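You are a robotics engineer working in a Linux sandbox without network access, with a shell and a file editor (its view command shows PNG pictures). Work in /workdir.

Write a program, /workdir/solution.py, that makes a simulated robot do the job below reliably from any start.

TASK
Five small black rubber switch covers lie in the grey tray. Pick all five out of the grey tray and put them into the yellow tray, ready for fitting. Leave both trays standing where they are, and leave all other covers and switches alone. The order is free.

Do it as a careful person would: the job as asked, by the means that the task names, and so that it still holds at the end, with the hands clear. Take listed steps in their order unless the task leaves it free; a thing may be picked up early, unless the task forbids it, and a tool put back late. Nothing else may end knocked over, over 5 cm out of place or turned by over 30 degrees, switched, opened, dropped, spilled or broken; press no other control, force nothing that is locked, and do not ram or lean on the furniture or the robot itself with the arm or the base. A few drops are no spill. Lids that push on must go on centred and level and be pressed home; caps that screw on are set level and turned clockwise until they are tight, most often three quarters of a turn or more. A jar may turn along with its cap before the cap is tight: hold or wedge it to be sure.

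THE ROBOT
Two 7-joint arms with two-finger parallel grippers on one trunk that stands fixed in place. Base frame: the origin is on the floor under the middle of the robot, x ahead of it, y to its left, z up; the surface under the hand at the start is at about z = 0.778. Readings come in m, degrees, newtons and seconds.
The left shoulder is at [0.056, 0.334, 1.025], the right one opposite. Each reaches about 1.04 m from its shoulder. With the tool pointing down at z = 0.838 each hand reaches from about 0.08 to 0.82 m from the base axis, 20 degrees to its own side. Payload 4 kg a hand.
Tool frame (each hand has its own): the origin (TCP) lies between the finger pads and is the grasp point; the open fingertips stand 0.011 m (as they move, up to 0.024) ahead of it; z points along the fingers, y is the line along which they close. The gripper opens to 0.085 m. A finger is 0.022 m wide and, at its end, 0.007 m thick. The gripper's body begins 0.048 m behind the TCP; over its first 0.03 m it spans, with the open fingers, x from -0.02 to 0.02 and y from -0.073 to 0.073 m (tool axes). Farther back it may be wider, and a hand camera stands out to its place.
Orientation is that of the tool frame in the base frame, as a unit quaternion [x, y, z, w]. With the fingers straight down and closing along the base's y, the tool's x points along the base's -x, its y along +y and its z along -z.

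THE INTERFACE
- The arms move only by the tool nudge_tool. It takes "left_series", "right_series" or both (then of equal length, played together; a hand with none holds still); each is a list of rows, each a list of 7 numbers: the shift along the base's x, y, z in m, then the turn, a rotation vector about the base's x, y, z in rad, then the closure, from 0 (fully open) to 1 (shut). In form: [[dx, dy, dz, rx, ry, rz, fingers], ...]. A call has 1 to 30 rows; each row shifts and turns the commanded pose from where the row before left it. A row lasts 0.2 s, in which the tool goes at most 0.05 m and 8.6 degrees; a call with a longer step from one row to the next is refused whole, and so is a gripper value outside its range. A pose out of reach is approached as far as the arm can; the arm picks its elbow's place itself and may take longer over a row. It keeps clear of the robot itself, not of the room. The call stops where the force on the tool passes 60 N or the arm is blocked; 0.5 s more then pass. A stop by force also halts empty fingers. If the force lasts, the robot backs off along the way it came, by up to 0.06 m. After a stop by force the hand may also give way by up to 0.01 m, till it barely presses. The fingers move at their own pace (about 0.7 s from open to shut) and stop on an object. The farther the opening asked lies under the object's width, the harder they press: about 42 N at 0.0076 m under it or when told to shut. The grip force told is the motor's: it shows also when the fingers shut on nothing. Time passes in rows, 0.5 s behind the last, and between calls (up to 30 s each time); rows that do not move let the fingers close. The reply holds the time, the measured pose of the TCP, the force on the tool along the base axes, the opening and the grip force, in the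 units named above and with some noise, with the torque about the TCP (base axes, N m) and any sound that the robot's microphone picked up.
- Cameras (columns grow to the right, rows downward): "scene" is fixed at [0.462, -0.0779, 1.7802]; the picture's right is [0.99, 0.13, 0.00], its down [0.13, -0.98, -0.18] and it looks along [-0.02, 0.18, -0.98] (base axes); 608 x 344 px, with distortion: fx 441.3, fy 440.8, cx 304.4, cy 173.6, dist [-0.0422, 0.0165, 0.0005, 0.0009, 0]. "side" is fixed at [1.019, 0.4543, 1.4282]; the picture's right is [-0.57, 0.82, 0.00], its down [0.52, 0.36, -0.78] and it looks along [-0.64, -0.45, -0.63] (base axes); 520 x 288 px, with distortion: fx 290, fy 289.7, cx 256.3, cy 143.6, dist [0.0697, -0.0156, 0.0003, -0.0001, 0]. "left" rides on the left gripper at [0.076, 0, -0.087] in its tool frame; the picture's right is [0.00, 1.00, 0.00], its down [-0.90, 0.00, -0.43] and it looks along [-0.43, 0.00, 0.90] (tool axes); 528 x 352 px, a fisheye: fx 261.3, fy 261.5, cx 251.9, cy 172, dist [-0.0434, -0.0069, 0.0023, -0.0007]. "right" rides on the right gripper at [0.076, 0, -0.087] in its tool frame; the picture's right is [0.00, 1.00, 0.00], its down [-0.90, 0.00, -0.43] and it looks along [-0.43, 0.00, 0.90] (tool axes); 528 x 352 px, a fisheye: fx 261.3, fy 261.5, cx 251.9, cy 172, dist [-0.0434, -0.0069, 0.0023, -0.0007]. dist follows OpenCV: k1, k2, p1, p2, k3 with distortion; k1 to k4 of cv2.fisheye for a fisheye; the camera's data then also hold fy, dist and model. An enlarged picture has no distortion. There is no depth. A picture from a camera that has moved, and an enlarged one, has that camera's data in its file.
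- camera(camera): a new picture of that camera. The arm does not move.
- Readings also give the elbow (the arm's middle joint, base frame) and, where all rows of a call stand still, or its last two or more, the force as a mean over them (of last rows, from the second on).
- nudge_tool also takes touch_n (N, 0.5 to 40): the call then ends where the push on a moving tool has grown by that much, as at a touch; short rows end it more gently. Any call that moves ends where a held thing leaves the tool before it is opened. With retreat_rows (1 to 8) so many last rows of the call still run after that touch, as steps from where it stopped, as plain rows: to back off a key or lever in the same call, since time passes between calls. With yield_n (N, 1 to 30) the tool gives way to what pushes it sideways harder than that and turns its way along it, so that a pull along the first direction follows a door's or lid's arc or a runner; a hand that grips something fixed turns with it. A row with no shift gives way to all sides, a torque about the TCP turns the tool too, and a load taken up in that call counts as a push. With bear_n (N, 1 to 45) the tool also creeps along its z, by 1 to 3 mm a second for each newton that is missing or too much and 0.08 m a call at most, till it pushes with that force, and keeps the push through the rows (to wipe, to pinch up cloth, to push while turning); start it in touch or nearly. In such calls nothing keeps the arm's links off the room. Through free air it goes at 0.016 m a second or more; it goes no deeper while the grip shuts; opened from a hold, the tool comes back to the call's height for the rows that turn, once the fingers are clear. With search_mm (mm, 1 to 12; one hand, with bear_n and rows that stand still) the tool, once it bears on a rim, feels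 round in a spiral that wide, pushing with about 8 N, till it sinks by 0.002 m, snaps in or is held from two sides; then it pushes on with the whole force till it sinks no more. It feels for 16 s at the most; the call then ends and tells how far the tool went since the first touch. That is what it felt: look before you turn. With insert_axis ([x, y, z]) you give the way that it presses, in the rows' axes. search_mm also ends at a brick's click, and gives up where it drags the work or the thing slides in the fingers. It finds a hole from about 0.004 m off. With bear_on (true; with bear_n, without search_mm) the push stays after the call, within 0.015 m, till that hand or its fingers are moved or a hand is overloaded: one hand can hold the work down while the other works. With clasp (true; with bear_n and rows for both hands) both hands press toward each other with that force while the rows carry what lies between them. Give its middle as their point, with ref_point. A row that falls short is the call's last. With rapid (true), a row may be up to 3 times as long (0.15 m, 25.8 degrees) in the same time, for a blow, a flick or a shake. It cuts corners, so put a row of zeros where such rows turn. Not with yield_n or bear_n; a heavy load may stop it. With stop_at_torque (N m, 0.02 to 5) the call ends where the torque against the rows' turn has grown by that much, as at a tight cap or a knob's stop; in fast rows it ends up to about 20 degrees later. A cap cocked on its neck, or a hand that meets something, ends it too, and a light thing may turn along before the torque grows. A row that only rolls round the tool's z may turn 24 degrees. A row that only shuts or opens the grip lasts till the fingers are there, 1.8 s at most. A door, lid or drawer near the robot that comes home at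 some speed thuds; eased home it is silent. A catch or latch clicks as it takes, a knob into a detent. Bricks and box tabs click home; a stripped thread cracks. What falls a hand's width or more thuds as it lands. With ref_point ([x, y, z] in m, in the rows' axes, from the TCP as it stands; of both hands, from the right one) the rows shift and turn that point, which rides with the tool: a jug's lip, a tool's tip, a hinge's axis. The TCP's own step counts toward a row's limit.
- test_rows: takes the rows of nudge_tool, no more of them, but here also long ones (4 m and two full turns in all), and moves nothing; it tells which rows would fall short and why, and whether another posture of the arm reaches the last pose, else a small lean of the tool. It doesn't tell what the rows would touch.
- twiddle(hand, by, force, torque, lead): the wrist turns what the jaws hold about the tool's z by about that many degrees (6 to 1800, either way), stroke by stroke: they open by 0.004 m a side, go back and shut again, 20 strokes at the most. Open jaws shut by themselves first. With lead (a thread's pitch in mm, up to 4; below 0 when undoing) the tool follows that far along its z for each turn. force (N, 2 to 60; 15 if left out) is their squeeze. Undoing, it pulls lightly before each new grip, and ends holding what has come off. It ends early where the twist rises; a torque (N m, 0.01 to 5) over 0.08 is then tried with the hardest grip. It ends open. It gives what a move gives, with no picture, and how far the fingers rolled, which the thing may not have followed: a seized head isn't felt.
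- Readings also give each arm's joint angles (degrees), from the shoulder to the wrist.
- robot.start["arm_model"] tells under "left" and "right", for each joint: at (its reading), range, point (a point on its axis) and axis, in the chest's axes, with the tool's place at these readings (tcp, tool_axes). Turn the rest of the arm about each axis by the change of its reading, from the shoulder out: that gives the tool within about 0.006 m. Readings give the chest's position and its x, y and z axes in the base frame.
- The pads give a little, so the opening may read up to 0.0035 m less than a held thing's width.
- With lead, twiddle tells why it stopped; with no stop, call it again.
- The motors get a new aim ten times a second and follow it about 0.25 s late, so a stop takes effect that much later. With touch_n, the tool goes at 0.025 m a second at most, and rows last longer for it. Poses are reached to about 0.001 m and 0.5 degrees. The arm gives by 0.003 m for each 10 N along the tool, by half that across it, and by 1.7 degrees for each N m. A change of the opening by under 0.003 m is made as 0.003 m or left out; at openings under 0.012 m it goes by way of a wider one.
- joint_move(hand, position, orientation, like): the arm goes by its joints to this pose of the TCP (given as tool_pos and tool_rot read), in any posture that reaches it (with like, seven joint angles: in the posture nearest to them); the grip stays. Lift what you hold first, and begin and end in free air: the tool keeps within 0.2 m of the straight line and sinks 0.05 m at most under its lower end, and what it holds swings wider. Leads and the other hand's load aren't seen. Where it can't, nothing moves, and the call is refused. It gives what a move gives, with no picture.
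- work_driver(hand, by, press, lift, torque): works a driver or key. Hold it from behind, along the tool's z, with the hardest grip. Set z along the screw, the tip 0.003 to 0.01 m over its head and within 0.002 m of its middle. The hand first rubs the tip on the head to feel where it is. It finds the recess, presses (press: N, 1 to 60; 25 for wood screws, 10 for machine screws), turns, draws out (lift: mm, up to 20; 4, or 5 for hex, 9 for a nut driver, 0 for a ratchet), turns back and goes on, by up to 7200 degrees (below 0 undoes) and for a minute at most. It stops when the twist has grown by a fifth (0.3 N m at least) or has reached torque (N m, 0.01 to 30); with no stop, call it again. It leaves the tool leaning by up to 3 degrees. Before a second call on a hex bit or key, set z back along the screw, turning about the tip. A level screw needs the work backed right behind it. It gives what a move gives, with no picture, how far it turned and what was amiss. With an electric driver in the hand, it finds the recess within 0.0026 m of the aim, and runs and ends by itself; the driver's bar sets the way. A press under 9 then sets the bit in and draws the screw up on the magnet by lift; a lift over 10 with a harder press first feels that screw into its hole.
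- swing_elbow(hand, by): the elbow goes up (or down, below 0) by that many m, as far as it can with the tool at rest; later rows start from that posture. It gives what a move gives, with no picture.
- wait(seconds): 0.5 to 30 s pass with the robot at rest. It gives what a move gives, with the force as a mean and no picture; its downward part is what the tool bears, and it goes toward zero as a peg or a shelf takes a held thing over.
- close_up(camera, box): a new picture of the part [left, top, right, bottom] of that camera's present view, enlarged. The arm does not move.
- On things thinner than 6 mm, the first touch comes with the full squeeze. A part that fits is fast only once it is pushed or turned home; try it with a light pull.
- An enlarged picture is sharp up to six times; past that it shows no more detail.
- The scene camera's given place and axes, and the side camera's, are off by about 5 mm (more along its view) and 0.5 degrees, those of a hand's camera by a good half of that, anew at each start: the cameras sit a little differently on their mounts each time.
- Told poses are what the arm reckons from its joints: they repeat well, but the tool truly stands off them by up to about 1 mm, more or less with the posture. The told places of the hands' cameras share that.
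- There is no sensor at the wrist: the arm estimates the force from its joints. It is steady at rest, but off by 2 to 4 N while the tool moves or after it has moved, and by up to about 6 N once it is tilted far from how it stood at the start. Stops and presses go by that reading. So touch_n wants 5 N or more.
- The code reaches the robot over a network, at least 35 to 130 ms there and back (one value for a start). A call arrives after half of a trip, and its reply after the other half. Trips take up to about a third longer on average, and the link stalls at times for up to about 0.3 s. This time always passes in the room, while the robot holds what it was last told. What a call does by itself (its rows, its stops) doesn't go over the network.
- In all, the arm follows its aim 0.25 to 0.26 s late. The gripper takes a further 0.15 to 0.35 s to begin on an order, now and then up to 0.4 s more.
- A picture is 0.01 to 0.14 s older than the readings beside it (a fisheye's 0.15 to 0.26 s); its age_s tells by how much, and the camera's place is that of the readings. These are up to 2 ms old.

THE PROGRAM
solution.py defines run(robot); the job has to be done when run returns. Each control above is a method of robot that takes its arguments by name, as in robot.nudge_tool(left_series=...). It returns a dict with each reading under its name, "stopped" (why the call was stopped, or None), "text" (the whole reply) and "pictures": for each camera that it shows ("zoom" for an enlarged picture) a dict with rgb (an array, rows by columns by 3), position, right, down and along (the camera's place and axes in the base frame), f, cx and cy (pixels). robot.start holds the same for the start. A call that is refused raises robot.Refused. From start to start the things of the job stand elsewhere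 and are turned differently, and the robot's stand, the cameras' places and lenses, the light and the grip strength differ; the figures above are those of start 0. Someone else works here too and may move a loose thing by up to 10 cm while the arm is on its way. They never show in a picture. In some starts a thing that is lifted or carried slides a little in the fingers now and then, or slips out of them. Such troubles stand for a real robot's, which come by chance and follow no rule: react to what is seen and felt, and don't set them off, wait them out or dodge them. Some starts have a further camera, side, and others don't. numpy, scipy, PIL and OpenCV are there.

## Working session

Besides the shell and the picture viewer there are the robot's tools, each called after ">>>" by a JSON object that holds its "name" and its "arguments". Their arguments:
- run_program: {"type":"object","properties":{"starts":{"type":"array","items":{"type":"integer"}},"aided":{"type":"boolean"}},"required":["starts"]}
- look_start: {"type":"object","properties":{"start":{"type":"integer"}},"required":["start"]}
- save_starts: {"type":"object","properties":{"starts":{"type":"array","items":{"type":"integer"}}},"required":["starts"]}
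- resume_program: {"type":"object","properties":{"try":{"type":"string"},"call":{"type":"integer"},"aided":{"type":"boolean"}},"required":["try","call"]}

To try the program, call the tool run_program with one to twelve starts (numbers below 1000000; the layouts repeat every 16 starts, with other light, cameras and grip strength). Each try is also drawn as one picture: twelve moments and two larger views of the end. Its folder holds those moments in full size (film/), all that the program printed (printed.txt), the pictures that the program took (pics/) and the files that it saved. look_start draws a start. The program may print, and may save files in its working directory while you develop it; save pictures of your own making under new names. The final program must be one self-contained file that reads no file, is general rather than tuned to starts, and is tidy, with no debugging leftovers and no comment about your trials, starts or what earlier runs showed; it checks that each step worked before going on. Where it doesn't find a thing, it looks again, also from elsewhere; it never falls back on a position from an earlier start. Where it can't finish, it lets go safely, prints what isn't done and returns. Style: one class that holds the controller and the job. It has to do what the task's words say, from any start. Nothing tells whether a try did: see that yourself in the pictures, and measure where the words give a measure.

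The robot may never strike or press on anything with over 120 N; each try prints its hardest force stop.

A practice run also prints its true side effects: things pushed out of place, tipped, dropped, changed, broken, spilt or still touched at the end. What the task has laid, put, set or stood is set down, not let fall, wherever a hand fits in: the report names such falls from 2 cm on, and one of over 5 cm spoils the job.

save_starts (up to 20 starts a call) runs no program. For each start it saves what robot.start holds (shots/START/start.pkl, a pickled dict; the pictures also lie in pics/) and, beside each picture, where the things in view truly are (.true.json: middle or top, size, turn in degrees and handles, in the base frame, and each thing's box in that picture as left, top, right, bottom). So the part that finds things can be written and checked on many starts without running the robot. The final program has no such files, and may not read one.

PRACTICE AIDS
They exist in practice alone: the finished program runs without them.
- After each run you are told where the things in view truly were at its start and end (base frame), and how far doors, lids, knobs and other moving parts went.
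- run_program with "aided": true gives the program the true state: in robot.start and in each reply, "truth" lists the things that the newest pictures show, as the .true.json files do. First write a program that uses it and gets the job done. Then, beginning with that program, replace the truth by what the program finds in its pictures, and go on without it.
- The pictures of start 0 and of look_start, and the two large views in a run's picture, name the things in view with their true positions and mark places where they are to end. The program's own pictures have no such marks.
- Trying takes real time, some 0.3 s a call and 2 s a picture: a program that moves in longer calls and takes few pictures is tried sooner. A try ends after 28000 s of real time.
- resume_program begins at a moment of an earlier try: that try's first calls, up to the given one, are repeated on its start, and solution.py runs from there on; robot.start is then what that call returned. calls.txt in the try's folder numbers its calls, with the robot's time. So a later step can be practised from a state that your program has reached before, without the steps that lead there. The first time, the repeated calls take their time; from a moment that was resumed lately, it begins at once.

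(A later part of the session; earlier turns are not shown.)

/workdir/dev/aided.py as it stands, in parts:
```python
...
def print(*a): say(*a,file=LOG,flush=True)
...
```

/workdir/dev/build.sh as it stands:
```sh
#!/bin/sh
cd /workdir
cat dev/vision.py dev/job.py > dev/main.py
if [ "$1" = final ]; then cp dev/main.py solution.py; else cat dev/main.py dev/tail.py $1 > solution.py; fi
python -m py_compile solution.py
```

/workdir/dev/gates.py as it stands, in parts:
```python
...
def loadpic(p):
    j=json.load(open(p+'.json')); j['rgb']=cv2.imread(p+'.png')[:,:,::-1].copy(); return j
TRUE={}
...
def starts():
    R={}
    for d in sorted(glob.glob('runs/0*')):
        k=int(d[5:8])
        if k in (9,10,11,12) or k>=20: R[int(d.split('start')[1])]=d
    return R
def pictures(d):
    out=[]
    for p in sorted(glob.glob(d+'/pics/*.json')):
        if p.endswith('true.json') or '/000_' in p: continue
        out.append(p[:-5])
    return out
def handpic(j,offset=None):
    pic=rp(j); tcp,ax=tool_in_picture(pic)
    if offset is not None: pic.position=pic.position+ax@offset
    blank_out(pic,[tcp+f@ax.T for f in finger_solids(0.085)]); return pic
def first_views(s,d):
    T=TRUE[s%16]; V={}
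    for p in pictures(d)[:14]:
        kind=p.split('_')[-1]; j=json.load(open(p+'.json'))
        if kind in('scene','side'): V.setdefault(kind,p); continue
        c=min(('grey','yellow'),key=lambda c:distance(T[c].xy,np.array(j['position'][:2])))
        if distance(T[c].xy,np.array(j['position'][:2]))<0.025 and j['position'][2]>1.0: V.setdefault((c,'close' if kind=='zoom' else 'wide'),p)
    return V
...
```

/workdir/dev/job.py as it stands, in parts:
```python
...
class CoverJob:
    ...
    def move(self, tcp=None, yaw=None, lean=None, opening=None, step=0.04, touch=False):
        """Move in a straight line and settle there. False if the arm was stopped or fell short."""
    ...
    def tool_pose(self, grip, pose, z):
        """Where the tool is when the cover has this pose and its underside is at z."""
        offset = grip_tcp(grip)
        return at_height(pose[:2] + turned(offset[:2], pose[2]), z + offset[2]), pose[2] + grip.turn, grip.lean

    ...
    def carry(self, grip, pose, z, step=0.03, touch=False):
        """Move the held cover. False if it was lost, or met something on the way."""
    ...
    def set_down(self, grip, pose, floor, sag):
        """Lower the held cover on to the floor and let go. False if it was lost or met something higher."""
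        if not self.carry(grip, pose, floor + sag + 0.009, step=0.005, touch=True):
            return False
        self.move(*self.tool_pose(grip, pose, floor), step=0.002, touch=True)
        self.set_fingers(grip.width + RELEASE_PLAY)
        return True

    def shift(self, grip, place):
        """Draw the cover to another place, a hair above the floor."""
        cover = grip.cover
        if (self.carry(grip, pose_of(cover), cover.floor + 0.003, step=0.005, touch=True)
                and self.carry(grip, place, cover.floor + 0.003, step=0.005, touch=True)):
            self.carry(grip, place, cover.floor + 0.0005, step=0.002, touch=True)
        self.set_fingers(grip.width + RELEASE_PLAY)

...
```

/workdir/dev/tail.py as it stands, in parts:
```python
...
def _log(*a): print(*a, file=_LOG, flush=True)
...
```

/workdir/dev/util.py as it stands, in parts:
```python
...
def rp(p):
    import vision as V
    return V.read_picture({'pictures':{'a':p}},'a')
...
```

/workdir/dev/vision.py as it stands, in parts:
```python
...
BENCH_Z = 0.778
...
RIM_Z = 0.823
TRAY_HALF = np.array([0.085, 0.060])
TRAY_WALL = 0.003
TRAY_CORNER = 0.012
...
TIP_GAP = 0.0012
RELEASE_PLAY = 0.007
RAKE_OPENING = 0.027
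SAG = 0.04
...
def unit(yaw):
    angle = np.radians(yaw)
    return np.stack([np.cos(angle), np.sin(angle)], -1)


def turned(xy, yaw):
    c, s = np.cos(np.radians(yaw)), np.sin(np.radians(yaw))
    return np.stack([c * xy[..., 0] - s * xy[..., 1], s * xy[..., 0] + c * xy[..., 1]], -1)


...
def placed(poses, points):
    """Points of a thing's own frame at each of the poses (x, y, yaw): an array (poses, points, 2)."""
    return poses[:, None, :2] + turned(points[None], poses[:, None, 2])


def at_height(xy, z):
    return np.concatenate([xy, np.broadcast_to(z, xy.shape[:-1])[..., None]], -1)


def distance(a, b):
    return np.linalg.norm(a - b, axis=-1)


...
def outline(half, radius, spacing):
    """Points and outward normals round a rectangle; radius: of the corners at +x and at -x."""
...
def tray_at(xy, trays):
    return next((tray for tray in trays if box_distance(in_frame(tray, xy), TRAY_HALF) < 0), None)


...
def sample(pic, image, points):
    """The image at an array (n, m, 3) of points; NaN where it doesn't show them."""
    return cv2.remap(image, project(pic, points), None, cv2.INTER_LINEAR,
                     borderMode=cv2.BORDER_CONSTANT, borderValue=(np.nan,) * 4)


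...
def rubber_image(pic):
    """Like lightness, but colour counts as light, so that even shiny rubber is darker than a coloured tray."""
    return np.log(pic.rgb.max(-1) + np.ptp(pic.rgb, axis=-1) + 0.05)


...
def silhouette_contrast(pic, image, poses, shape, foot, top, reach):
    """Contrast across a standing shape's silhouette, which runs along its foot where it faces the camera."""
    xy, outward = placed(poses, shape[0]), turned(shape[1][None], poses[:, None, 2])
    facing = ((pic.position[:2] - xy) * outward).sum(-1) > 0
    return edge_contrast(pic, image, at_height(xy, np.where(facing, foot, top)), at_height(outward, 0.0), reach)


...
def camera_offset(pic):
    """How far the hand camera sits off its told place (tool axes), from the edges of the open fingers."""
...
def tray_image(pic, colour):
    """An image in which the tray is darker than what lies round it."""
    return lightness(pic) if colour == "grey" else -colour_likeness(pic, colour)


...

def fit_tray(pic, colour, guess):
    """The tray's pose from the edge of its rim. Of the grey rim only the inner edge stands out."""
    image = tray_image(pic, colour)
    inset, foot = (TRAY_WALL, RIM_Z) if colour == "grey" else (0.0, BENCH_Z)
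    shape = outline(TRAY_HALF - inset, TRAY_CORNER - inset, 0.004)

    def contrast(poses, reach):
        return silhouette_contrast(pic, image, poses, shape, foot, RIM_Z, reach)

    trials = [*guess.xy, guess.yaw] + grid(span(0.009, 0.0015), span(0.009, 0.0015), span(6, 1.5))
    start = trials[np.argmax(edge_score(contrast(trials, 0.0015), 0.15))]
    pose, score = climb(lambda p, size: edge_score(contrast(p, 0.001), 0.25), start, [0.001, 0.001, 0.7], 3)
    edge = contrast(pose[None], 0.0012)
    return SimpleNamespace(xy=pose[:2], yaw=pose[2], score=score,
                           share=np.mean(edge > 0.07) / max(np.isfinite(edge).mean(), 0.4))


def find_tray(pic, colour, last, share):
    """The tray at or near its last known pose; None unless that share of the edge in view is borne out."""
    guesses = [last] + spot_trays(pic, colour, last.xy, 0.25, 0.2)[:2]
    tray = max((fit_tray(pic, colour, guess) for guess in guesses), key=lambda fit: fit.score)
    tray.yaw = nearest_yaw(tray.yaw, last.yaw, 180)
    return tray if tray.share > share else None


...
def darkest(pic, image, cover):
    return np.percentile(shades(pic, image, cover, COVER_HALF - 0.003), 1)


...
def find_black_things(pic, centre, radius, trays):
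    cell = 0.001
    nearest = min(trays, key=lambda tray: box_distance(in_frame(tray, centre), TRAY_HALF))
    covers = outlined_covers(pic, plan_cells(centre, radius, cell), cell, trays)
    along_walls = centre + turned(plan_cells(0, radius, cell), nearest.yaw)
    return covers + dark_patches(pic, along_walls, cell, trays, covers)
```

```bash
cd /workdir && python - <<'E'
v=open('dev/vision.py').read(); j=open('dev/job.py').read()
def rep(s,a,b):
    assert s.count(a)==1,(s.count(a),a); return s.replace(a,b)
v=rep(v,'''def fit_tray(pic, colour, guess):
    """The tray's pose from the edge of its rim. Of the grey rim only the inner edge stands out."""
    image = tray_image(pic, colour)
    inset, foot = (TRAY_WALL, RIM_Z) if colour == "grey" else (0.0, BENCH_Z)
    shape = outline(TRAY_HALF - inset, TRAY_CORNER - inset, 0.004)

    def contrast(poses, reach):
        return silhouette_contrast(pic, image, poses, shape, foot, RIM_Z, reach)
''','''def rim_contrast(pic, image, poses, reach):
    """How much lighter a tray's rim is than the wall inside it and, with half the weight, the shade outside."""
    points, normals = outline(TRAY_HALF - 0.002, TRAY_CORNER - 0.002, 0.004)
    rim, outward = at_height(placed(poses, points), RIM_Z), at_height(turned(normals[None], poses[:, None, 2]), 0.0)
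    inside, top, outside = (sample(pic, image, rim + side * reach * outward) for side in (-1, 0, 1))
    return top - inside + 0.5 * (top - outside)


def fit_tray(pic, colour, guess):
    """The tray's pose from its silhouette or, since grey hardly stands out from the bench, from its light rim."""
    image, shape = tray_image(pic, colour), outline(TRAY_HALF, TRAY_CORNER, 0.004)

    def contrast(poses, reach):
        if colour == "grey":
            return rim_contrast(pic, image, poses, reach + 0.002)
        return silhouette_contrast(pic, image, poses, shape, BENCH_Z, RIM_Z, reach)
''')
v=rep(v,'''RELEASE_PLAY = 0.007
''','''# Pressed on a floor, a cover can jump out of the fingertips, and a tray may stand up on the edge of the mat.
RELEASE_GAP = 0.003
RELEASE_PLAY = 0.007
''')
j=rep(j,'self.move(*self.tool_pose(grip, pose, floor), step=0.002, touch=True)','self.move(*self.tool_pose(grip, pose, floor + RELEASE_GAP), step=0.002, touch=True)')
j=rep(j,'self.carry(grip, place, cover.floor + 0.0005, step=0.002, touch=True)','self.carry(grip, place, cover.floor + 0.001, step=0.002, touch=True)')
open('dev/vision.py','w').write(v); open('dev/job.py','w').write(j)
E
cat > dev/t_marg.py <<'E'
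import sys,os; sys.path.insert(0,'/workdir/dev'); os.chdir('/workdir')
from gates import *
def one(a):
    s,d=a; T=TRUE[s%16]; V=first_views(s,d); r={'s':s}
    if ('grey','close') not in V: return r
    off,r['trust']=camera_offset(rp(loadpic(V['grey','close'])))
    pic=handpic(loadpic(V['grey','close']),off)
    t=find_tray(pic,'grey',T['grey'],0); r['share']=t.share; r['tray err']=1000*distance(t.xy,T['grey'].xy)
    r['displaced share false']=max(fit_tray(pic,'grey',SimpleNamespace(xy=T['grey'].xy+dd*unit(a*1.0),yaw=T['grey'].yaw)).share for dd in (0.025,0.05) for a in T['grey'].yaw+np.arange(0,360,90))
    for name,p,tray in (('grey',pic,t),('yellow',None,None)):
        if p is None:
            p=handpic(loadpic([q for q in pictures(d) if q.endswith('zoom')][-1]),off); tray=find_tray(p,'yellow',T['yellow'],0)
        th=[x for x in find_black_things(p,tray.xy,0.11,[tray,T['green']]) if tray_at(x.xy,[tray])]
        up=[x for x in th if x.upright]; r[name+' n']=len(th); r[name+' n false']=len(th); r[name+' upright']=len(up)
        if up:
            im=rubber_image(p); dk=[darkest(p,im,x) for x in up]
            r[name+' score']=min(x.score for x in up); r[name+' lightest false']=max(dk); r[name+' darkest']=min(dk)
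    return r
if __name__=='__main__':
    S={s:d for s,d in starts().items() if s<16 or s>=100}
    with Pool(2) as p: R=p.map(one,sorted(S.items()))
    for k in R[0]:
        if k=='s': continue
        L=sorted(((r[k],r['s']) for r in R if k in r),reverse='err' in k or 'false' in k)
        print('%-24s'%k,len(L),'med %.2f'%L[len(L)//2][0],' '.join('%.2f(%d)'%x for x in L[:6]))
E
time python dev/t_marg.py
```

```text
trust                    34 med 0.92 0.86(2) 0.86(3) 0.86(12) 0.86(108) 0.88(1) 0.89(0)
share                    34 med 1.00 1.00(0) 1.00(1) 1.00(2) 1.00(3) 1.00(4) 1.00(5)
tray err                 34 med 1.25 3.05(111) 2.36(104) 2.30(106) 2.24(11) 2.02(8) 2.02(105)
displaced share false    34 med 0.71 0.74(114) 0.74(8) 0.74(3) 0.74(1) 0.73(115) 0.73(14)
grey n                   34 med 5.00 5.00(0) 5.00(1) 5.00(2) 5.00(3) 5.00(4) 5.00(5)
grey n false             34 med 5.00 5.00(117) 5.00(116) 5.00(115) 5.00(114) 5.00(113) 5.00(112)
grey upright             34 med 5.00 5.00(0) 5.00(1) 5.00(2) 5.00(3) 5.00(4) 5.00(5)
grey score               34 med 0.68 0.58(111) 0.61(9) 0.64(109) 0.65(0) 0.65(7) 0.66(113)
grey lightest false      34 med -1.80 -1.62(109) -1.65(101) -1.66(108) -1.70(11) -1.70(105) -1.72(3)
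grey darkest             34 med -1.90 -2.03(110) -2.02(14) -2.00(2) -1.98(15) -1.98(107) -1.96(115)
yellow n                 34 med 5.00 5.00(0) 5.00(1) 5.00(2) 5.00(3) 5.00(4) 5.00(5)
yellow n false           34 med 5.00 5.00(117) 5.00(116) 5.00(115) 5.00(114) 5.00(113) 5.00(112)
yellow upright           34 med 5.00 4.00(10) 5.00(0) 5.00(1) 5.00(2) 5.00(3) 5.00(4)
yellow score             34 med 0.84 0.75(111) 0.77(7) 0.79(9) 0.80(114) 0.80(101) 0.81(103)
yellow lightest false    34 med -1.66 -1.45(7) -1.50(103) -1.56(101) -1.57(106) -1.60(108) -1.62(109)
yellow darkest           34 med -1.82 -2.08(117) -1.96(8) -1.93(114) -1.93(10) -1.92(5) -1.91(9)
real	0m45.355s
user	1m17.733s
sys	0m2.939s
```

```bash
cd /workdir && dev/build.sh && echo built
```

```text
built
```

>>> {"name": "run_program", "arguments": {"starts": [111,130,132,142,143]}}

```text
start 111: the program ran to its end; ended at 302 s after 152 calls; force stops 0; side effects: none; picture: runs/025_start111/film.png
truly, at the start (base frame, m): new rubber cover middle [0.726, 0.103, 0.79], turned -133.0 degrees; yellow rework tray middle [0.464, -0.143, 0.802], turned 149.0 degrees; new rubber cover middle [0.741, 0.156, 0.79], turned -135.0 degrees; new rubber cover middle [0.682, 0.091, 0.79], turned -133.0 degrees; new rubber cover middle [0.778, 0.119, 0.79], turned -135.0 degrees; new rubber cover middle [0.72, 0.049, 0.79], turned -135.0 degrees; parts scale tare button middle [0.632, -0.314, 0.799], slid to -0.0 (shut 0.0, open 0.002); green OK tray middle [0.718, -0.102, 0.802], turned -135.0 degrees; parts scale middle [0.732, -0.336, 0.789], turned -135.0 degrees; tester's air valve middle [0.886, -0.186, 0.968], turned to 90.0 degrees (shut 0.0, open 90.0); grey counting tray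 middle [0.735, 0.113, 0.8], turned -135.0 degrees; count reset button middle [0.941, -0.142, 0.968], slid to -0.0 (shut 0.0, open 0.004)
truly, at the end (base frame, m): new rubber cover middle [0.489, -0.187, 0.791], turned 59.0 degrees; yellow rework tray middle [0.464, -0.143, 0.802], turned 149.0 degrees; new rubber cover middle [0.462, -0.109, 0.79], turned 60.0 degrees; new rubber cover middle [0.498, -0.13, 0.791], turned 59.0 degrees; new rubber cover middle [0.416, -0.144, 0.79], turned 59.0 degrees; new rubber cover middle [0.453, -0.166, 0.791], turned 60.0 degrees; cover's boot middle [0.482, -0.199, 0.801], slid to 0.0 (shut 0.0, open 0.004); cover's boot middle [0.446, -0.178, 0.801], slid to 0.0 (shut 0.0, open 0.004); cover's boot middle [0.409, -0.156, 0.801], slid to 0.0 (shut 0.0, open 0.004); parts scale tare button middle [0.632, -0.314, 0.799], slid to -0.0 (shut 0.0, open 0.002)
truly, parts that move: parts scale tare button slides from 0 (shut) to 2 (open) mm: -0 at the start, -0 to -0 on the way, -0 at the end; tester's air valve turns from 0 (shut) to 90 (open) degrees: 90 at the start, 90 to 90 on the way, 90 at the end; count reset button slides from 0 (shut) to 4 (open) mm: -0 at the start, -0 to -0 on the way, -0 at the end; start button slides from 0 (shut) to 4 (open) mm: -0 at the start, -0 to -0 on the way, -0 at the end; cover's boot slides from 0 (shut) to 4 (open) mm: 0 at the start, 0 to 0.3 on the way, 0 at the end
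Done: all 5 covers lie in the yellow tray.
calls 152 time 302.2 leads 0 misses 0 doubts 0

start 130: the program ran to its end; ended at 262 s after 141 calls; force stops 0; side effects: none; picture: runs/025_start130/film.png
truly, at the start (base frame, m): new rubber cover middle [0.691, 0.068, 0.79], turned -133.0 degrees; yellow rework tray middle [0.361, -0.088, 0.8], turned -168.0 degrees; new rubber cover middle [0.706, 0.121, 0.79], turned -135.0 degrees; new rubber cover middle [0.647, 0.055, 0.79], turned -133.0 degrees; new rubber cover middle [0.743, 0.084, 0.79], turned -135.0 degrees; new rubber cover middle [0.684, 0.013, 0.79], turned -135.0 degrees; parts scale tare button middle [0.597, -0.349, 0.799], slid to -0.0 (shut 0.0, open 0.002); green OK tray middle [0.682, -0.138, 0.802], turned -135.0 degrees; grey counting tray middle [0.7, 0.078, 0.8], turned -135.0 degrees
truly, at the end (base frame, m): new rubber cover middle [0.314, -0.073, 0.79], turned 102.0 degrees; yellow rework tray middle [0.361, -0.088, 0.8], turned -168.0 degrees; new rubber cover middle [0.387, -0.113, 0.79], turned 101.0 degrees; new rubber cover middle [0.346, -0.122, 0.79], turned 102.0 degrees; new rubber cover middle [0.396, -0.057, 0.79], turned 102.0 degrees; new rubber cover middle [0.355, -0.064, 0.79], turned 102.0 degrees; parts scale tare button middle [0.597, -0.349, 0.799], slid to -0.0 (shut 0.0, open 0.002); cover's boot middle [0.348, -0.135, 0.8], slid to 0.0 (shut 0.0, open 0.004); cover's boot middle [0.389, -0.126, 0.8], slid to 0.0 (shut 0.0, open 0.004)
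truly, parts that move: parts scale tare button slides from 0 (shut) to 2 (open) mm: -0 at the start, -0 to -0 on the way, -0 at the end; count reset button slides from 0 (shut) to 4 (open) mm: -0 at the start, -0 to -0 on the way, -0 at the end; tester's air valve turns from 0 (shut) to 90 (open) degrees: 90 at the start, 90 to 90 on the way, 90 at the end; start button slides from 0 (shut) to 4 (open) mm: -0 at the start, -0 to -0 on the way, -0 at the end; tester's power switch turns from 0 (shut) to 90 (open) degrees: 90 at the start, 90 to 90 on the way, 90 at the end; cover's boot slides from 0 (shut) to 4 (open) mm: 0 at the start, 0 to 0 on the way, 0 at the end
Done: all 5 covers lie in the yellow tray.
calls 141 time 261.6 leads 0 misses 0 doubts 0

start 132: the program ran to its end; ended at 261 s after 143 calls; force stops 0; side effects: none; picture: runs/025_start132/film.png
truly, at the start (base frame, m): new rubber cover middle [0.691, 0.068, 0.79], turned -133.0 degrees; yellow rework tray middle [0.447, -0.124, 0.8], turned 47.0 degrees; new rubber cover middle [0.706, 0.121, 0.79], turned -135.0 degrees; new rubber cover middle [0.647, 0.055, 0.79], turned -133.0 degrees; new rubber cover middle [0.743, 0.084, 0.79], turned -135.0 degrees; new rubber cover middle [0.684, 0.013, 0.79], turned -135.0 degrees; parts scale tare button middle [0.597, -0.349, 0.799], slid to -0.0 (shut 0.0, open 0.002); grey counting tray middle [0.7, 0.078, 0.8], turned -135.0 degrees; green OK tray middle [0.682, -0.138, 0.802], turned -135.0 degrees; parts scale middle [0.697, -0.371, 0.789], turned -135.0 degrees; tester's air valve middle [0.85, -0.221, 0.968], turned to 90.0 degrees (shut 0.0, open 90.0)
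truly, at the end (base frame, m): new rubber cover middle [0.399, -0.137, 0.79], turned 137.0 degrees; yellow rework tray middle [0.447, -0.124, 0.8], turned 47.0 degrees; new rubber cover middle [0.453, -0.158, 0.79], turned 137.0 degrees; new rubber cover middle [0.427, -0.106, 0.79], turned 137.0 degrees; new rubber cover middle [0.493, -0.127, 0.79], turned -133.0 degrees; new rubber cover middle [0.457, -0.076, 0.79], turned 137.0 degrees; parts scale tare button middle [0.597, -0.349, 0.799], slid to -0.0 (shut 0.0, open 0.002); cover's boot middle [0.463, -0.168, 0.8], slid to 0.0 (shut 0.0, open 0.004); cover's boot middle [0.409, -0.147, 0.8], slid to 0.0 (shut 0.0, open 0.004)
truly, parts that move: parts scale tare button slides from 0 (shut) to 2 (open) mm: -0 at the start, -0 to -0 on the way, -0 at the end; tester's air valve turns from 0 (shut) to 90 (open) degrees: 90 at the start, 90 to 90 on the way, 90 at the end; count reset button slides from 0 (shut) to 4 (open) mm: -0 at the start, -0 to -0 on the way, -0 at the end; start button slides from 0 (shut) to 4 (open) mm: -0 at the start, -0 to -0 on the way, -0 at the end; tester's power switch turns from 0 (shut) to 90 (open) degrees: 90 at the start, 90 to 90 on the way, 90 at the end; cover's boot slides from 0 (shut) to 4 (open) mm: 0 at the start, 0 to 0 on the way, 0 at the end
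Done: all 5 covers lie in the yellow tray.
calls 143 time 260.6 leads 0 misses 0 doubts 0

start 142: the program ran to its end; ended at 276 s after 141 calls; force stops 0; side effects: none; picture: runs/025_start142/film.png
truly, at the start (base frame, m): new rubber cover middle [0.691, 0.068, 0.79], turned -133.0 degrees; yellow rework tray middle [0.457, -0.023, 0.8], turned 144.0 degrees; new rubber cover middle [0.706, 0.121, 0.79], turned -135.0 degrees; new rubber cover middle [0.647, 0.055, 0.79], turned -133.0 degrees; new rubber cover middle [0.743, 0.084, 0.79], turned -135.0 degrees; new rubber cover middle [0.684, 0.013, 0.79], turned -135.0 degrees; cover's boot middle [0.701, 0.078, 0.8], slid to 0.0 (shut 0.0, open 0.004); green OK tray middle [0.682, -0.138, 0.802], turned -135.0 degrees; parts scale tare button middle [0.597, -0.349, 0.799], slid to -0.0 (shut 0.0, open 0.002); grey counting tray middle [0.7, 0.078, 0.8], turned -135.0 degrees; cover's boot middle [0.694, 0.023, 0.8], slid to 0.0 (shut 0.0, open 0.004); cover's boot middle [0.752, 0.093, 0.8], slid to 0.0 (shut 0.0, open 0.004); tester's air valve middle [0.85, -0.221, 0.968], turned to 90.0 degrees (shut 0.0, open 90.0)
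truly, at the end (base frame, m): new rubber cover middle [0.473, -0.07, 0.79], turned 54.0 degrees; yellow rework tray middle [0.457, -0.023, 0.8], turned 144.0 degrees; new rubber cover middle [0.456, 0.011, 0.79], turned 54.0 degrees; new rubber cover middle [0.489, -0.013, 0.79], turned 54.0 degrees; new rubber cover middle [0.407, -0.019, 0.79], turned 54.0 degrees; new rubber cover middle [0.441, -0.045, 0.79], turned 54.0 degrees; parts scale tare button middle [0.597, -0.349, 0.799], slid to -0.0 (shut 0.0, open 0.002)
truly, parts that move: cover's boot slides from 0 (shut) to 4 (open) mm: 0 at the start, 0 to 0.5 on the way, 0 at the end; parts scale tare button slides from 0 (shut) to 2 (open) mm: -0 at the start, -0 to -0 on the way, -0 at the end; tester's air valve turns from 0 (shut) to 90 (open) degrees: 90 at the start, 90 to 90 on the way, 90 at the end; count reset button slides from 0 (shut) to 4 (open) mm: -0 at the start, -0 to -0 on the way, -0 at the end; start button slides from 0 (shut) to 4 (open) mm: -0 at the start, -0 to -0 on the way, -0 at the end
Done: all 5 covers lie in the yellow tray.
calls 141 time 276.2 leads 0 misses 0 doubts 0

start 143: the program ran to its end; ended at 298 s after 141 calls; force stops 0; side effects: none; picture: runs/025_start143/film.png
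truly, at the start (base frame, m): new rubber cover middle [0.726, 0.103, 0.79], turned -133.0 degrees; yellow rework tray middle [0.464, -0.143, 0.802], turned 149.0 degrees; new rubber cover middle [0.741, 0.156, 0.79], turned -135.0 degrees; new rubber cover middle [0.682, 0.091, 0.79], turned -133.0 degrees; new rubber cover middle [0.778, 0.119, 0.79], turned -135.0 degrees; new rubber cover middle [0.72, 0.049, 0.79], turned -135.0 degrees; parts scale tare button middle [0.632, -0.314, 0.799], slid to -0.0 (shut 0.0, open 0.002); green OK tray middle [0.718, -0.102, 0.802], turned -135.0 degrees; cover's boot middle [0.751, 0.166, 0.8], slid to 0.0 (shut 0.0, open 0.004); cover's boot middle [0.736, 0.113, 0.8], slid to 0.0 (shut 0.0, open 0.004); grey counting tray middle [0.735, 0.113, 0.8], turned -135.0 degrees; cover's boot middle [0.729, 0.058, 0.8], slid to 0.0 (shut 0.0, open 0.004); cover's boot middle [0.788, 0.129, 0.8], slid to 0.0 (shut 0.0, open 0.004); parts scale middle [0.732, -0.336, 0.789], turned -135.0 degrees
truly, at the end (base frame, m): new rubber cover middle [0.487, -0.186, 0.791], turned 59.0 degrees; yellow rework tray middle [0.464, -0.143, 0.802], turned 149.0 degrees; new rubber cover middle [0.46, -0.107, 0.79], turned 60.0 degrees; new rubber cover middle [0.497, -0.129, 0.791], turned 59.0 degrees; new rubber cover middle [0.415, -0.143, 0.79], turned 60.0 degrees; new rubber cover middle [0.451, -0.163, 0.791], turned 59.0 degrees; cover's boot middle [0.48, -0.198, 0.801], slid to 0.0 (shut 0.0, open 0.004); cover's boot middle [0.444, -0.175, 0.801], slid to 0.0 (shut 0.0, open 0.004); cover's boot middle [0.408, -0.154, 0.801], slid to 0.0 (shut 0.0, open 0.004); parts scale tare button middle [0.632, -0.314, 0.799], slid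 to -0.0 (shut 0.0, open 0.002)
truly, parts that move: parts scale tare button slides from 0 (shut) to 2 (open) mm: -0 at the start, -0 to -0 on the way, -0 at the end; cover's boot slides from 0 (shut) to 4 (open) mm: 0 at the start, 0 to 0 on the way, 0 at the end; tester's air valve turns from 0 (shut) to 90 (open) degrees: 90 at the start, 90 to 90 on the way, 90 at the end; start button slides from 0 (shut) to 4 (open) mm: -0 at the start, -0 to -0 on the way, -0 at the end; count reset button slides from 0 (shut) to 4 (open) mm: -0 at the start, -0 to -0 on the way, -0 at the end; tester's power switch turns from 0 (shut) to 90 (open) degrees: 90 at the start, 90 to 90 on the way, 90 at the end
Done: all 5 covers lie in the yellow tray.
calls 141 time 298.2 leads 0 misses 0 doubts 0
```

```bash
cd /workdir && grep -c "stopped" runs/025*/log.txt; grep -E "^[0-9]+ (inspect|plan [cs]|survey)" runs/025_start111/log.txt | cut -c1-150; awk '$1>=1 && $1<=22' runs/025_start111/log.txt | grep "^    [0-9]" | cut -c1-120
```

```text
runs/025_start111/log.txt:0
runs/025_start130/log.txt:0
runs/025_start132/log.txt:0
runs/025_start142/log.txt:0
runs/025_start143/log.txt:0
7 survey left {'green': (array([ 0.718, -0.112]), 45), 'grey': (array([0.7388, 0.1197]), 45), 'yellow': (array([ 0.4665, -0.1392]), 150)}
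9 inspect grey [0.7368 0.1152] 45.5 score 0.78 cam [ 2.8  2.6 -5.3] 0.97
11 inspect yellow [ 0.466  -0.1412] 149.6 score 0.87 cam [ 2.8  2.6 -5.3] 0.97
13 inspect grey [0.737  0.1155] 45.5 score 0.77 cam [ 2.8  2.6 -5.3] 0.97
13 plan carry grip at [-0.004  0.   ] turn 0 lean 0 w 0.022 op 0.036 h 0.0012 merit 0.0053 cover [0.7281 0.104 ] 227 up 1 -> None
27 inspect yellow [ 0.4657 -0.1417] 149.6 score 0.85 cam [ 2.8  2.6 -5.3] 0.97
29 inspect grey [0.7368 0.1155] 45.5 score 0.72 cam [ 2.8  2.6 -5.3] 0.97
29 plan shift grip at [-0.014  0.   ] turn 270 lean -12 w 0.010 op 0.024 h 0.0140 merit 0.0069 cover [0.7788 0.12  ] 225 up 1 -> [  0.7338   0.105  22
40 inspect grey [0.737  0.1155] 45.5 score 0.72 cam [ 2.8  2.6 -5.3] 0.97
40 plan carry grip at [0.002 0.   ] turn 0 lean -3 w 0.022 op 0.036 h 0.0018 merit 0.0050 cover [0.7356 0.1045] 225 up 1 -> None
54 inspect yellow [ 0.466  -0.1417] 149.6 score 0.86 cam [ 2.8  2.6 -5.3] 0.97
56 inspect grey [0.738  0.1155] 45.6 score 0.80 cam [ 2.8  2.6 -5.3] 0.97
56 plan shift grip at [-0.014  0.   ] turn 270 lean -6 w 0.010 op 0.024 h 0.0140 merit 0.0069 cover [0.723  0.0497] 225 up 1 -> [  0.738    0.1047 225
67 inspect grey [0.738  0.1152] 45.5 score 0.68 cam [ 2.8  2.6 -5.3] 0.97
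67 plan shift grip at [-0.014  0.   ] turn 0 lean -6 w 0.010 op 0.024 h 0.0140 merit 0.0069 cover [0.7391 0.1067] 226 up 1 -> [  0.7391   0.1017 225.7
78 inspect grey [0.7378 0.1147] 45.6 score 0.75 cam [ 2.8  2.6 -5.3] 0.97
78 plan carry grip at [0.002 0.   ] turn 0 lean -6 w 0.022 op 0.036 h 0.0023 merit 0.0041 cover [0.7401 0.1006] 224 up 1 -> None
92 inspect yellow [ 0.466  -0.1415] 149.6 score 0.88 cam [ 2.8  2.6 -5.3] 0.97
94 inspect grey [0.7385 0.1142] 45.5 score 0.76 cam [ 2.8  2.6 -5.3] 0.97
94 plan shift grip at [-0.014  0.   ] turn 0 lean 0 w 0.010 op 0.024 h 0.0140 merit 0.0069 cover [0.6855 0.0897] 227 up 1 -> [  0.6955   0.0897 227.25
105 inspect grey [0.7385 0.1142] 45.7 score 0.77 cam [ 2.8  2.6 -5.3] 0.97
105 plan carry grip at [0.002 0.   ] turn 0 lean 0 w 0.022 op 0.036 h 0.0012 merit 0.0059 cover [0.6968 0.0877] 225 up 1 -> None
119 inspect yellow [ 0.466  -0.1415] 149.6 score 0.85 cam [ 2.8  2.6 -5.3] 0.97
121 inspect grey [0.739 0.114] 45.9 score 0.80 cam [ 2.8  2.6 -5.3] 0.97
121 plan shift grip at [-0.014  0.   ] turn 0 lean -3 w 0.010 op 0.024 h 0.0140 merit 0.0069 cover [0.744  0.1547] 225 up 1 -> [  0.739    0.1348 225.
132 inspect grey [0.7388 0.114 ] 45.9 score 0.79 cam [ 2.8  2.6 -5.3] 0.97
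132 plan carry grip at [0.008 0.   ] turn 0 lean 0 w 0.022 op 0.036 h 0.0012 merit 0.0053 cover [0.7405 0.134 ] 225 up 1 -> None
146 inspect yellow [ 0.466  -0.1415] 149.6 score 0.88 cam [ 2.8  2.6 -5.3] 0.97
148 inspect grey [0.7393 0.1137] 45.9 score 0.79 cam [ 2.8  2.6 -5.3] 0.97
150 inspect yellow [ 0.4665 -0.141 ] 149.6 score 0.87 cam [ 2.8  2.6 -5.3] 0.97
    1  6.7 [0.3495, -0.4501, 1.0997] F [1.3, 0.5, -1.2] w 0.0853 j [-25, 0, -2, 96, 0, 83, 23] 
    2  14.1 [0.3497, 0.4498, 1.0997] F [-0.5, 1.5, -0.5] w 0.0853 j [-11, 0, 12, 97, 0, 84, 22] 
    4 survey 19.7 [0.6983, 0.1221, 1.0172] F [-0.9, 0.9, -1.9] w 0.0853 j [16, 39, -3, 59, 2, 64, -1] 
    6 survey 23.2 [0.4362, -0.1166, 1.0163] F [0.8, 1.9, -0.6] w 0.0853 j [42, 27, -13, 80, 8, 55, -6] 
    8 inspect 26.4 [0.6983, 0.159, 0.9225] F [-2.2, -0.1, -1.9] w 0.0853 j [6, 47, -12, 60, 3, 63, 30] 
    10 inspect 30.5 [0.4174, -0.1109, 0.9232] F [-1.8, -0.1, -0.6] w 0.0853 j [52, 34, -3, 85, 8, 51, -28] 
    12 inspect 34.0 [0.6965, 0.1552, 0.9217] F [-1.4, -0.4, -0.5] w 0.0853 j [7, 47, -12, 60, 3, 64, 29] 
    14 take 39.0 [0.7304, 0.107, 0.8601] F [-2.9, 1.0, -0.6] w 0.0355 j [20, 69, 10, 23, -9, 89, -63] 
    16 take 42.3 [0.7303, 0.1072, 0.8084] F [-1.6, -0.4, -0.8] w 0.0355 j [20, 70, 10, 29, -9, 81, -63] 
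    17 take 44.1 [0.7305, 0.1067, 0.8081] F [-2.8, 1.4, -0.7] w 0.0225 j [20, 70, 10, 28, -9, 82, -63] 
    18 deliver 45.8 [0.7311, 0.1076, 0.8559] F [-2.8, 0.3, -1.3] w 0.0225 j [20, 68, 10, 24, -9, 88, -63] 
    19 deliver 51.4 [0.4729, -0.1615, 0.8554] F [-0.8, 1.6, -1.0] w 0.0225 j [42, 57, -22, 53, 20, 73, 60] 
    21 deliver 54.3 [0.487, -0.1898, 0.8344] F [-2.6, 0.6, -0.2] w 0.0225 j [44, 63, -22, 44, 20, 76, 61] 
    22 set_down 56.1 [0.4861, -0.1889, 0.817] F [-0.6, -1.8, -0.5] w 0.0225 j [43, 64, -22, 45, 20, 74, 61] 
```

```bash
cd /workdir && cat > dev/mover.py <<'E'


# ---- development: pretend that things were moved, by displacing what the program believes ----
import random as _rd
_rng = _rd.Random()
def _offset(lo=0.03, hi=0.10):
    return _rng.uniform(lo, hi) * unit(_rng.uniform(0, 360))
def _displace(job, colour, extra=()):
    d = _offset(); tray = job.trays[colour]; turn = _rng.uniform(-15, 15)
    for t in {id(t): t for t in [*job.contents[colour], *extra]}.values():
        t.xy = tray.xy + d + turned(t.xy - tray.xy, turn); t.yaw += turn
    tray.xy = tray.xy + d; tray.yaw += turn
    _log('FAKE MOVE', colour, d, round(turn))
_count = {}
def _before(name, act):
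    f = getattr(CoverJob, name)
    def g(self, *a, **k):
        _count[name] = _count.get(name, 0) + 1
        act(self, _count[name], *a)
        return f(self, *a, **k)
    setattr(CoverJob, name, g)
_before('inspect', lambda s, n, colour: _displace(s, colour) if n in (1, 2, 9) else None)
_before('take', lambda s, n, grip: _displace(s, 'grey', [grip.cover]) if n in (2, 6) else None)
_before('deliver', lambda s, n, grip: _displace(s, 'yellow') if n in (2, 5) else None)
E
dev/build.sh dev/mover.py && echo ok
```

```text
ok
```

>>> {"name": "run_program", "arguments": {"starts": [35,38,41,47], "aided": true}}

```text
start 35: the program ran to its end; ended at 406 s after 203 calls; force stops 0; side effects: none; picture: runs/026_start35/film.png
truly, at the start (base frame, m): new rubber cover middle [0.691, 0.068, 0.79], turned -133.0 degrees; yellow rework tray middle [0.438, -0.089, 0.8], turned -36.0 degrees; new rubber cover middle [0.706, 0.121, 0.79], turned -135.0 degrees; new rubber cover middle [0.647, 0.055, 0.79], turned -133.0 degrees; new rubber cover middle [0.743, 0.084, 0.79], turned -135.0 degrees; new rubber cover middle [0.684, 0.013, 0.79], turned -135.0 degrees; cover's boot middle [0.656, 0.065, 0.8], slid to 0.0 (shut 0.0, open 0.004); cover's boot middle [0.716, 0.13, 0.8], slid to 0.0 (shut 0.0, open 0.004); grey counting tray middle [0.7, 0.078, 0.8], turned -135.0 degrees; parts scale tare button middle [0.597, -0.349, 0.799], slid to -0.0 (shut 0.0, open 0.002); green OK tray middle [0.682, -0.138, 0.802], turned -135.0 degrees; cover's boot middle [0.752, 0.093, 0.8], slid to 0.0 (shut 0.0, open 0.004); tester's air valve middle [0.85, -0.221, 0.968], turned to 90.0 degrees (shut 0.0, open 90.0); parts scale middle [0.697,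 -0.371, 0.789], turned -135.0 degrees
truly, at the end (base frame, m): new rubber cover middle [0.458, -0.135, 0.79], turned 55.0 degrees; yellow rework tray middle [0.438, -0.089, 0.8], turned -36.0 degrees; new rubber cover middle [0.44, -0.053, 0.79], turned 54.0 degrees; new rubber cover middle [0.472, -0.08, 0.79], turned 55.0 degrees; new rubber cover middle [0.39, -0.085, 0.79], turned 54.0 degrees; new rubber cover middle [0.425, -0.111, 0.79], turned 54.0 degrees; parts scale tare button middle [0.597, -0.349, 0.799], slid to -0.0 (shut 0.0, open 0.002); cover's boot middle [0.45, -0.146, 0.8], slid to 0.0 (shut 0.0, open 0.004); cover's boot middle [0.417, -0.122, 0.8], slid to 0.0 (shut 0.0, open 0.004)
truly, parts that move: cover's boot slides from 0 (shut) to 4 (open) mm: 0 at the start, 0 to 2.1 on the way, 0 at the end; parts scale tare button slides from 0 (shut) to 2 (open) mm: -0 at the start, -0 to -0 on the way, -0 at the end; tester's air valve turns from 0 (shut) to 90 (open) degrees: 90 at the start, 90 to 90 on the way, 90 at the end; count reset button slides from 0 (shut) to 4 (open) mm: -0 at the start, -0 to -0 on the way, -0 at the end; start button slides from 0 (shut) to 4 (open) mm: -0 at the start, -0 to -0 on the way, -0 at the end
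Done: all 5 covers lie in the yellow tray.
calls 203 time 405.5 leads 1 misses 1 doubts 3

start 38: the program ran to its end; ended at 343 s after 193 calls; force stops 0; side effects: none; picture: runs/026_start38/film.png
truly, at the start (base frame, m): new rubber cover middle [0.656, 0.032, 0.79], turned -133.0 degrees; yellow rework tray middle [0.443, -0.016, 0.8], turned 126.0 degrees; new rubber cover middle [0.671, 0.085, 0.79], turned -135.0 degrees; new rubber cover middle [0.612, 0.02, 0.79], turned -133.0 degrees; new rubber cover middle [0.707, 0.048, 0.79], turned -135.0 degrees; new rubber cover middle [0.649, -0.022, 0.79], turned -135.0 degrees; green OK tray middle [0.647, -0.173, 0.802], turned -135.0 degrees; parts scale tare button middle [0.561, -0.385, 0.799], slid to -0.0 (shut 0.0, open 0.002); grey counting tray middle [0.665, 0.042, 0.8], turned -135.0 degrees; tester's air valve middle [0.815, -0.256, 0.968], turned to 90.0 degrees (shut 0.0, open 90.0); cover's boot middle [0.659, -0.012, 0.8], slid to 0.0 (shut 0.0, open 0.004)
truly, at the end (base frame, m): new rubber cover middle [0.447, -0.067, 0.79], turned -144.0 degrees; yellow rework tray middle [0.443, -0.016, 0.8], turned 126.0 degrees; new rubber cover middle [0.452, 0.016, 0.79], turned -143.0 degrees; new rubber cover middle [0.477, -0.018, 0.79], turned -143.0 degrees; new rubber cover middle [0.397, 0.001, 0.79], turned -143.0 degrees; new rubber cover middle [0.422, -0.033, 0.79], turned -144.0 degrees; parts scale tare button middle [0.561, -0.385, 0.799], slid to -0.0 (shut 0.0, open 0.002); parts scale middle [0.661, -0.407, 0.789], turned -135.0 degrees
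truly, parts that move: parts scale tare button slides from 0 (shut) to 2 (open) mm: -0 at the start, -0 to -0 on the way, -0 at the end; tester's air valve turns from 0 (shut) to 90 (open) degrees: 90 at the start, 90 to 90 on the way, 90 at the end; cover's boot slides from 0 (shut) to 4 (open) mm: 0 at the start, 0 to 0 on the way, 0 at the end; start button slides from 0 (shut) to 4 (open) mm: -0 at the start, -0 to -0 on the way, -0 at the end
Done: all 5 covers lie in the yellow tray.
calls 193 time 342.9 leads 0 misses 2 doubts 2

start 41: the program ran to its end; ended at 371 s after 204 calls; force stops 0; side effects: none; picture: runs/026_start41/film.png
truly, at the start (base frame, m): new rubber cover middle [0.726, 0.103, 0.79], turned -133.0 degrees; yellow rework tray middle [0.386, 0.006, 0.8], turned -139.0 degrees; new rubber cover middle [0.741, 0.156, 0.79], turned -135.0 degrees; new rubber cover middle [0.682, 0.091, 0.79], turned -133.0 degrees; new rubber cover middle [0.778, 0.119, 0.79], turned -135.0 degrees; new rubber cover middle [0.72, 0.048, 0.79], turned -135.0 degrees; parts scale tare button middle [0.632, -0.314, 0.799], slid to -0.0 (shut 0.0, open 0.002); green OK tray middle [0.718, -0.103, 0.802], turned -135.0 degrees
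truly, at the end (base frame, m): new rubber cover middle [0.337, -0.001, 0.79], turned 130.0 degrees; yellow rework tray middle [0.386, 0.006, 0.8], turned -139.0 degrees; new rubber cover middle [0.419, 0.0, 0.79], turned 130.0 degrees; new rubber cover middle [0.387, -0.027, 0.79], turned 130.0 degrees; new rubber cover middle [0.399, 0.053, 0.79], turned 130.0 degrees; new rubber cover middle [0.368, 0.028, 0.79], turned 130.0 degrees; parts scale tare button middle [0.632, -0.314, 0.799], slid to -0.0 (shut 0.0, open 0.002)
truly, parts that move: parts scale tare button slides from 0 (shut) to 2 (open) mm: -0 at the start, -0 to -0 on the way, -0 at the end; cover's boot slides from 0 (shut) to 4 (open) mm: 0 at the start, 0 to 0 on the way, 0 at the end; count reset button slides from 0 (shut) to 4 (open) mm: -0 at the start, -0 to -0 on the way, -0 at the end; tester's air valve turns from 0 (shut) to 90 (open) degrees: 90 at the start, 90 to 90 on the way, 90 at the end; start button slides from 0 (shut) to 4 (open) mm: -0 at the start, -0 to -0 on the way, -0 at the end
Done: all 5 covers lie in the yellow tray.
calls 204 time 370.7 leads 0 misses 1 doubts 3

start 47: the program ran to its end; ended at 383 s after 195 calls; force stops 0; side effects: none; picture: runs/026_start47/film.png
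truly, at the start (base frame, m): new rubber cover middle [0.726, 0.103, 0.79], turned -133.0 degrees; yellow rework tray middle [0.464, -0.143, 0.802], turned 149.0 degrees; new rubber cover middle [0.741, 0.156, 0.79], turned -135.0 degrees; new rubber cover middle [0.682, 0.091, 0.79], turned -133.0 degrees; new rubber cover middle [0.778, 0.119, 0.79], turned -135.0 degrees; new rubber cover middle [0.72, 0.049, 0.79], turned -135.0 degrees; grey counting tray middle [0.735, 0.113, 0.8], turned -135.0 degrees; parts scale tare button middle [0.632, -0.314, 0.799], slid to -0.0 (shut 0.0, open 0.002); green OK tray middle [0.718, -0.102, 0.802], turned -135.0 degrees
truly, at the end (base frame, m): new rubber cover middle [0.487, -0.187, 0.791], turned 59.0 degrees; yellow rework tray middle [0.464, -0.143, 0.802], turned 149.0 degrees; new rubber cover middle [0.46, -0.109, 0.79], turned 59.0 degrees; new rubber cover middle [0.496, -0.131, 0.791], turned 59.0 degrees; new rubber cover middle [0.415, -0.144, 0.79], turned 59.0 degrees; new rubber cover middle [0.452, -0.165, 0.791], turned 59.0 degrees; cover's boot middle [0.48, -0.199, 0.801], slid to 0.0 (shut 0.0, open 0.004); cover's boot middle [0.445, -0.177, 0.801], slid to 0.0 (shut 0.0, open 0.004); cover's boot middle [0.408, -0.156, 0.801], slid to 0.0 (shut 0.0, open 0.004); parts scale tare button middle [0.632, -0.314, 0.799], slid to -0.0 (shut 0.0, open 0.002)
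truly, parts that move: parts scale tare button slides from 0 (shut) to 2 (open) mm: -0 at the start, -0 to -0 on the way, -0 at the end; tester's air valve turns from 0 (shut) to 90 (open) degrees: 90 at the start, 90 to 90 on the way, 90 at the end; start button slides from 0 (shut) to 4 (open) mm: -0 at the start, -0 to -0 on the way, -0 at the end; cover's boot slides from 0 (shut) to 4 (open) mm: 0 at the start, 0 to 0 on the way, 0 at the end
Done: all 5 covers lie in the yellow tray.
calls 195 time 382.5 leads 0 misses 1 doubts 3
```

```bash
cd /workdir && for s in 35 38 41 47; do echo "== $s"; grep -E "FAKE|still_there|stands|take RESULT False|deliver RESULT False|stopped|first_doubt" runs/026_start$s/log.txt | cut -c1-120 | awk '/FAKE/{k=4} k>0{print; k--}' | grep -v "RESULT True" ; done; grep -A14 "FAKE MOVE yellow" runs/026_start35/log.txt | cut -c1-130 | tail -34
```

```text
== 35
FAKE MOVE grey [0.0786 0.0026] 8
FAKE MOVE yellow [-0.034  -0.0402] 8
FAKE MOVE grey [-0.0208 -0.0232] 12
35 still_there RESULT False
35 take RESULT False
FAKE MOVE yellow [-0.0557  0.0524] -6
68 yellow_tray_stands RESULT False
72 deliver RESULT False
FAKE MOVE yellow [0.0142 0.0501] 1
FAKE MOVE grey [0.05   0.0363] -8
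80 take RESULT False
FAKE MOVE yellow [-0.0848 -0.0005] 6
145 yellow_tray_stands RESULT False
149 deliver RESULT False
== 38
FAKE MOVE grey [ 0.0077 -0.0382] -4
FAKE MOVE yellow [0.0177 0.0314] -8
FAKE MOVE grey [0.065  0.0612] 11
34 take RESULT False
FAKE MOVE yellow [0.0631 0.0441] 8
56 yellow_tray_stands RESULT False
60 deliver RESULT False
FAKE MOVE grey [-0.0113  0.046 ] -12
FAKE MOVE grey [ 0.0211 -0.0362] -4
86 take RESULT False
FAKE MOVE yellow [0.0647 0.0662] 8
135 yellow_tray_stands RESULT False
139 deliver RESULT False
== 41
FAKE MOVE grey [0.031 0.084] 1
FAKE MOVE yellow [0.0817 0.0131] -2
FAKE MOVE grey [-0.0527  0.0143] 12
35 still_there RESULT False
35 take RESULT False
FAKE MOVE yellow [0.0375 0.0168] -10
62 yellow_tray_stands RESULT False
66 deliver RESULT False
FAKE MOVE grey [-0.0774  0.0462] 5
FAKE MOVE grey [ 0.0597 -0.0649] 13
92 take RESULT False
FAKE MOVE yellow [-0.0307  0.0632] 9
146 yellow_tray_stands RESULT False
150 deliver RESULT False
== 47
FAKE MOVE grey [0.0008 0.0644] -5
FAKE MOVE yellow [-0.0141  0.053 ] 5
FAKE MOVE grey [-0.0005 -0.0333] -13
35 still_there RESULT False
35 take RESULT False
FAKE MOVE yellow [0.0939 0.0123] -2
58 yellow_tray_stands RESULT False
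62 deliver RESULT False
FAKE MOVE grey [-0.0058  0.0333] 15
FAKE MOVE grey [ 0.0815 -0.0004] -14
88 take RESULT False
FAKE MOVE yellow [-0.0372 -0.0191] 12
137 yellow_tray_stands RESULT False
141 deliver RESULT False
    72 set_down 145.5 [0.7035, 0.0672, 0.8096] F [-1.9, -0.6, -1.4] w 0.0297 j [22, 68, -2, 35, 2, 78, -68] 
72 set_down RESULT True
72 deliver RESULT False
FAKE MOVE yellow [0.0142 0.0501] 1
    73 inspect 147.1 [0.7031, 0.0675, 0.8616] F [-4.1, -2.4, -1.3] w 0.0297 j [22, 65, -2, 30, 2, 85, -68] 
    74 inspect 150.6 [0.3549, 0.0502, 0.9226] F [-2.1, -1.0, 0.3] w 0.0848 j [22, 17, -27, 116, 14, 38, -17] 
    76 inspect 152.6 [0.3943, -0.0564, 0.9223] F [-1.8, -0.6, 1.2] w 0.0848 j [36, 28, -22, 97, 20, 46, -30] 
77 inspect yellow [ 0.4396 -0.0892] 144.4 score 0.95 cam [-0.9 -2.1 -6.2] 1.00
      [-0.0433  0.0261] -88 up 1 half [0.025 0.011] sc 0.92 err [ 1.6 -0.7] dyaw 1 tilt 0
77 plan RESULT None
    78 inspect 155.8 [0.6624, 0.1184, 0.9221] F [-1.8, -0.1, -1.1] w 0.0848 j [3, 46, -28, 67, 17, 60, 16] 
79 inspect grey [0.7029 0.0776] 45.3 score 0.90 cam [-0.9 -2.1 -6.2] 1.00
      [-0.004  -0.0085] 180 up 1 half [0.025 0.011] sc 0.92 err [ 1.1 -0.2] dyaw -0 tilt 0
      [-0.0571 -0.0347] 180 up 1 half [0.025 0.011] sc 0.88 err [ 1.4 -1.4] dyaw 0 tilt 0
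      [-0.0539  0.0218] 182 up 1 half [0.025 0.011] sc 0.80 err [ 1.5 -0.4] dyaw -0 tilt 0
      [0.0338 0.0259] 179 up 1 half [0.025 0.011] sc 0.70 err [ 1.2 -1.1] dyaw -1 tilt 0
79 plan carry grip at [0.008 0.   ] turn 0 lean 0 w 0.022 op 0.036 h 0.0012 merit 0.0047 cover [0.7061 0.0688] 226 up 1 -> None
FAKE MOVE grey [0.05   0.0363] -8
--
FAKE MOVE yellow [-0.0848 -0.0005] 6
    143 deliver 283.6 [0.6595, 0.0456, 0.8563] F [-1.9, -1.1, -1.0] w 0.0224 j [28, 58, 8, 46, -7, 76, -70] 
    144 deliver 289.3 [0.3699, -0.0828, 0.8555] F [-2.7, -2.1, -0.1] w 0.0224 j [33, 44, -34, 87, 27, 58, 45] 
145 first_doubt RESULT True
145 yellow_tray_stands RESULT False
    146 deliver 295.3 [0.6599, 0.0465, 0.8551] F [-2.4, -0.8, -1.7] w 0.0224 j [28, 59, 8, 46, -7, 76, -70] 
    147 set_down 297.9 [0.6603, 0.045, 0.8162] F [-2.5, -0.7, -0.3] w 0.0224 j [28, 61, 8, 49, -7, 70, -70] 
    148 set_down 299.7 [0.6588, 0.0458, 0.8106] F [-2.0, -2.1, 0.3] w 0.0224 j [28, 61, 8, 49, -7, 70, -70] 
    149 set_down 301.3 [0.6588, 0.0458, 0.8106] F [-2.0, -2.1, 0.4] w 0.0284 j [28, 61, 8, 49, -7, 70, -70] 
149 set_down RESULT True
149 deliver RESULT False
    150 inspect 303.0 [0.6588, 0.0461, 0.8609] F [-2.2, -1.7, -1.7] w 0.0284 j [28, 58, 8, 46, -7, 76, -70] 
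    151 inspect 306.2 [0.3059, -0.0612, 0.923] F [-2.4, -2.2, -1.9] w 0.0851 j [55, 22, -10, 105, 15, 44, -44] 
    153 inspect 308.2 [0.3927, -0.0558, 0.9216] F [-1.1, 0.3, -1.0] w 0.0851 j [43, 27, -12, 98, 13, 45, -26] 
154 inspect yellow [ 0.4393 -0.0895] 144.3 score 0.96 cam [-0.9 -2.1 -6.2] 1.00
```

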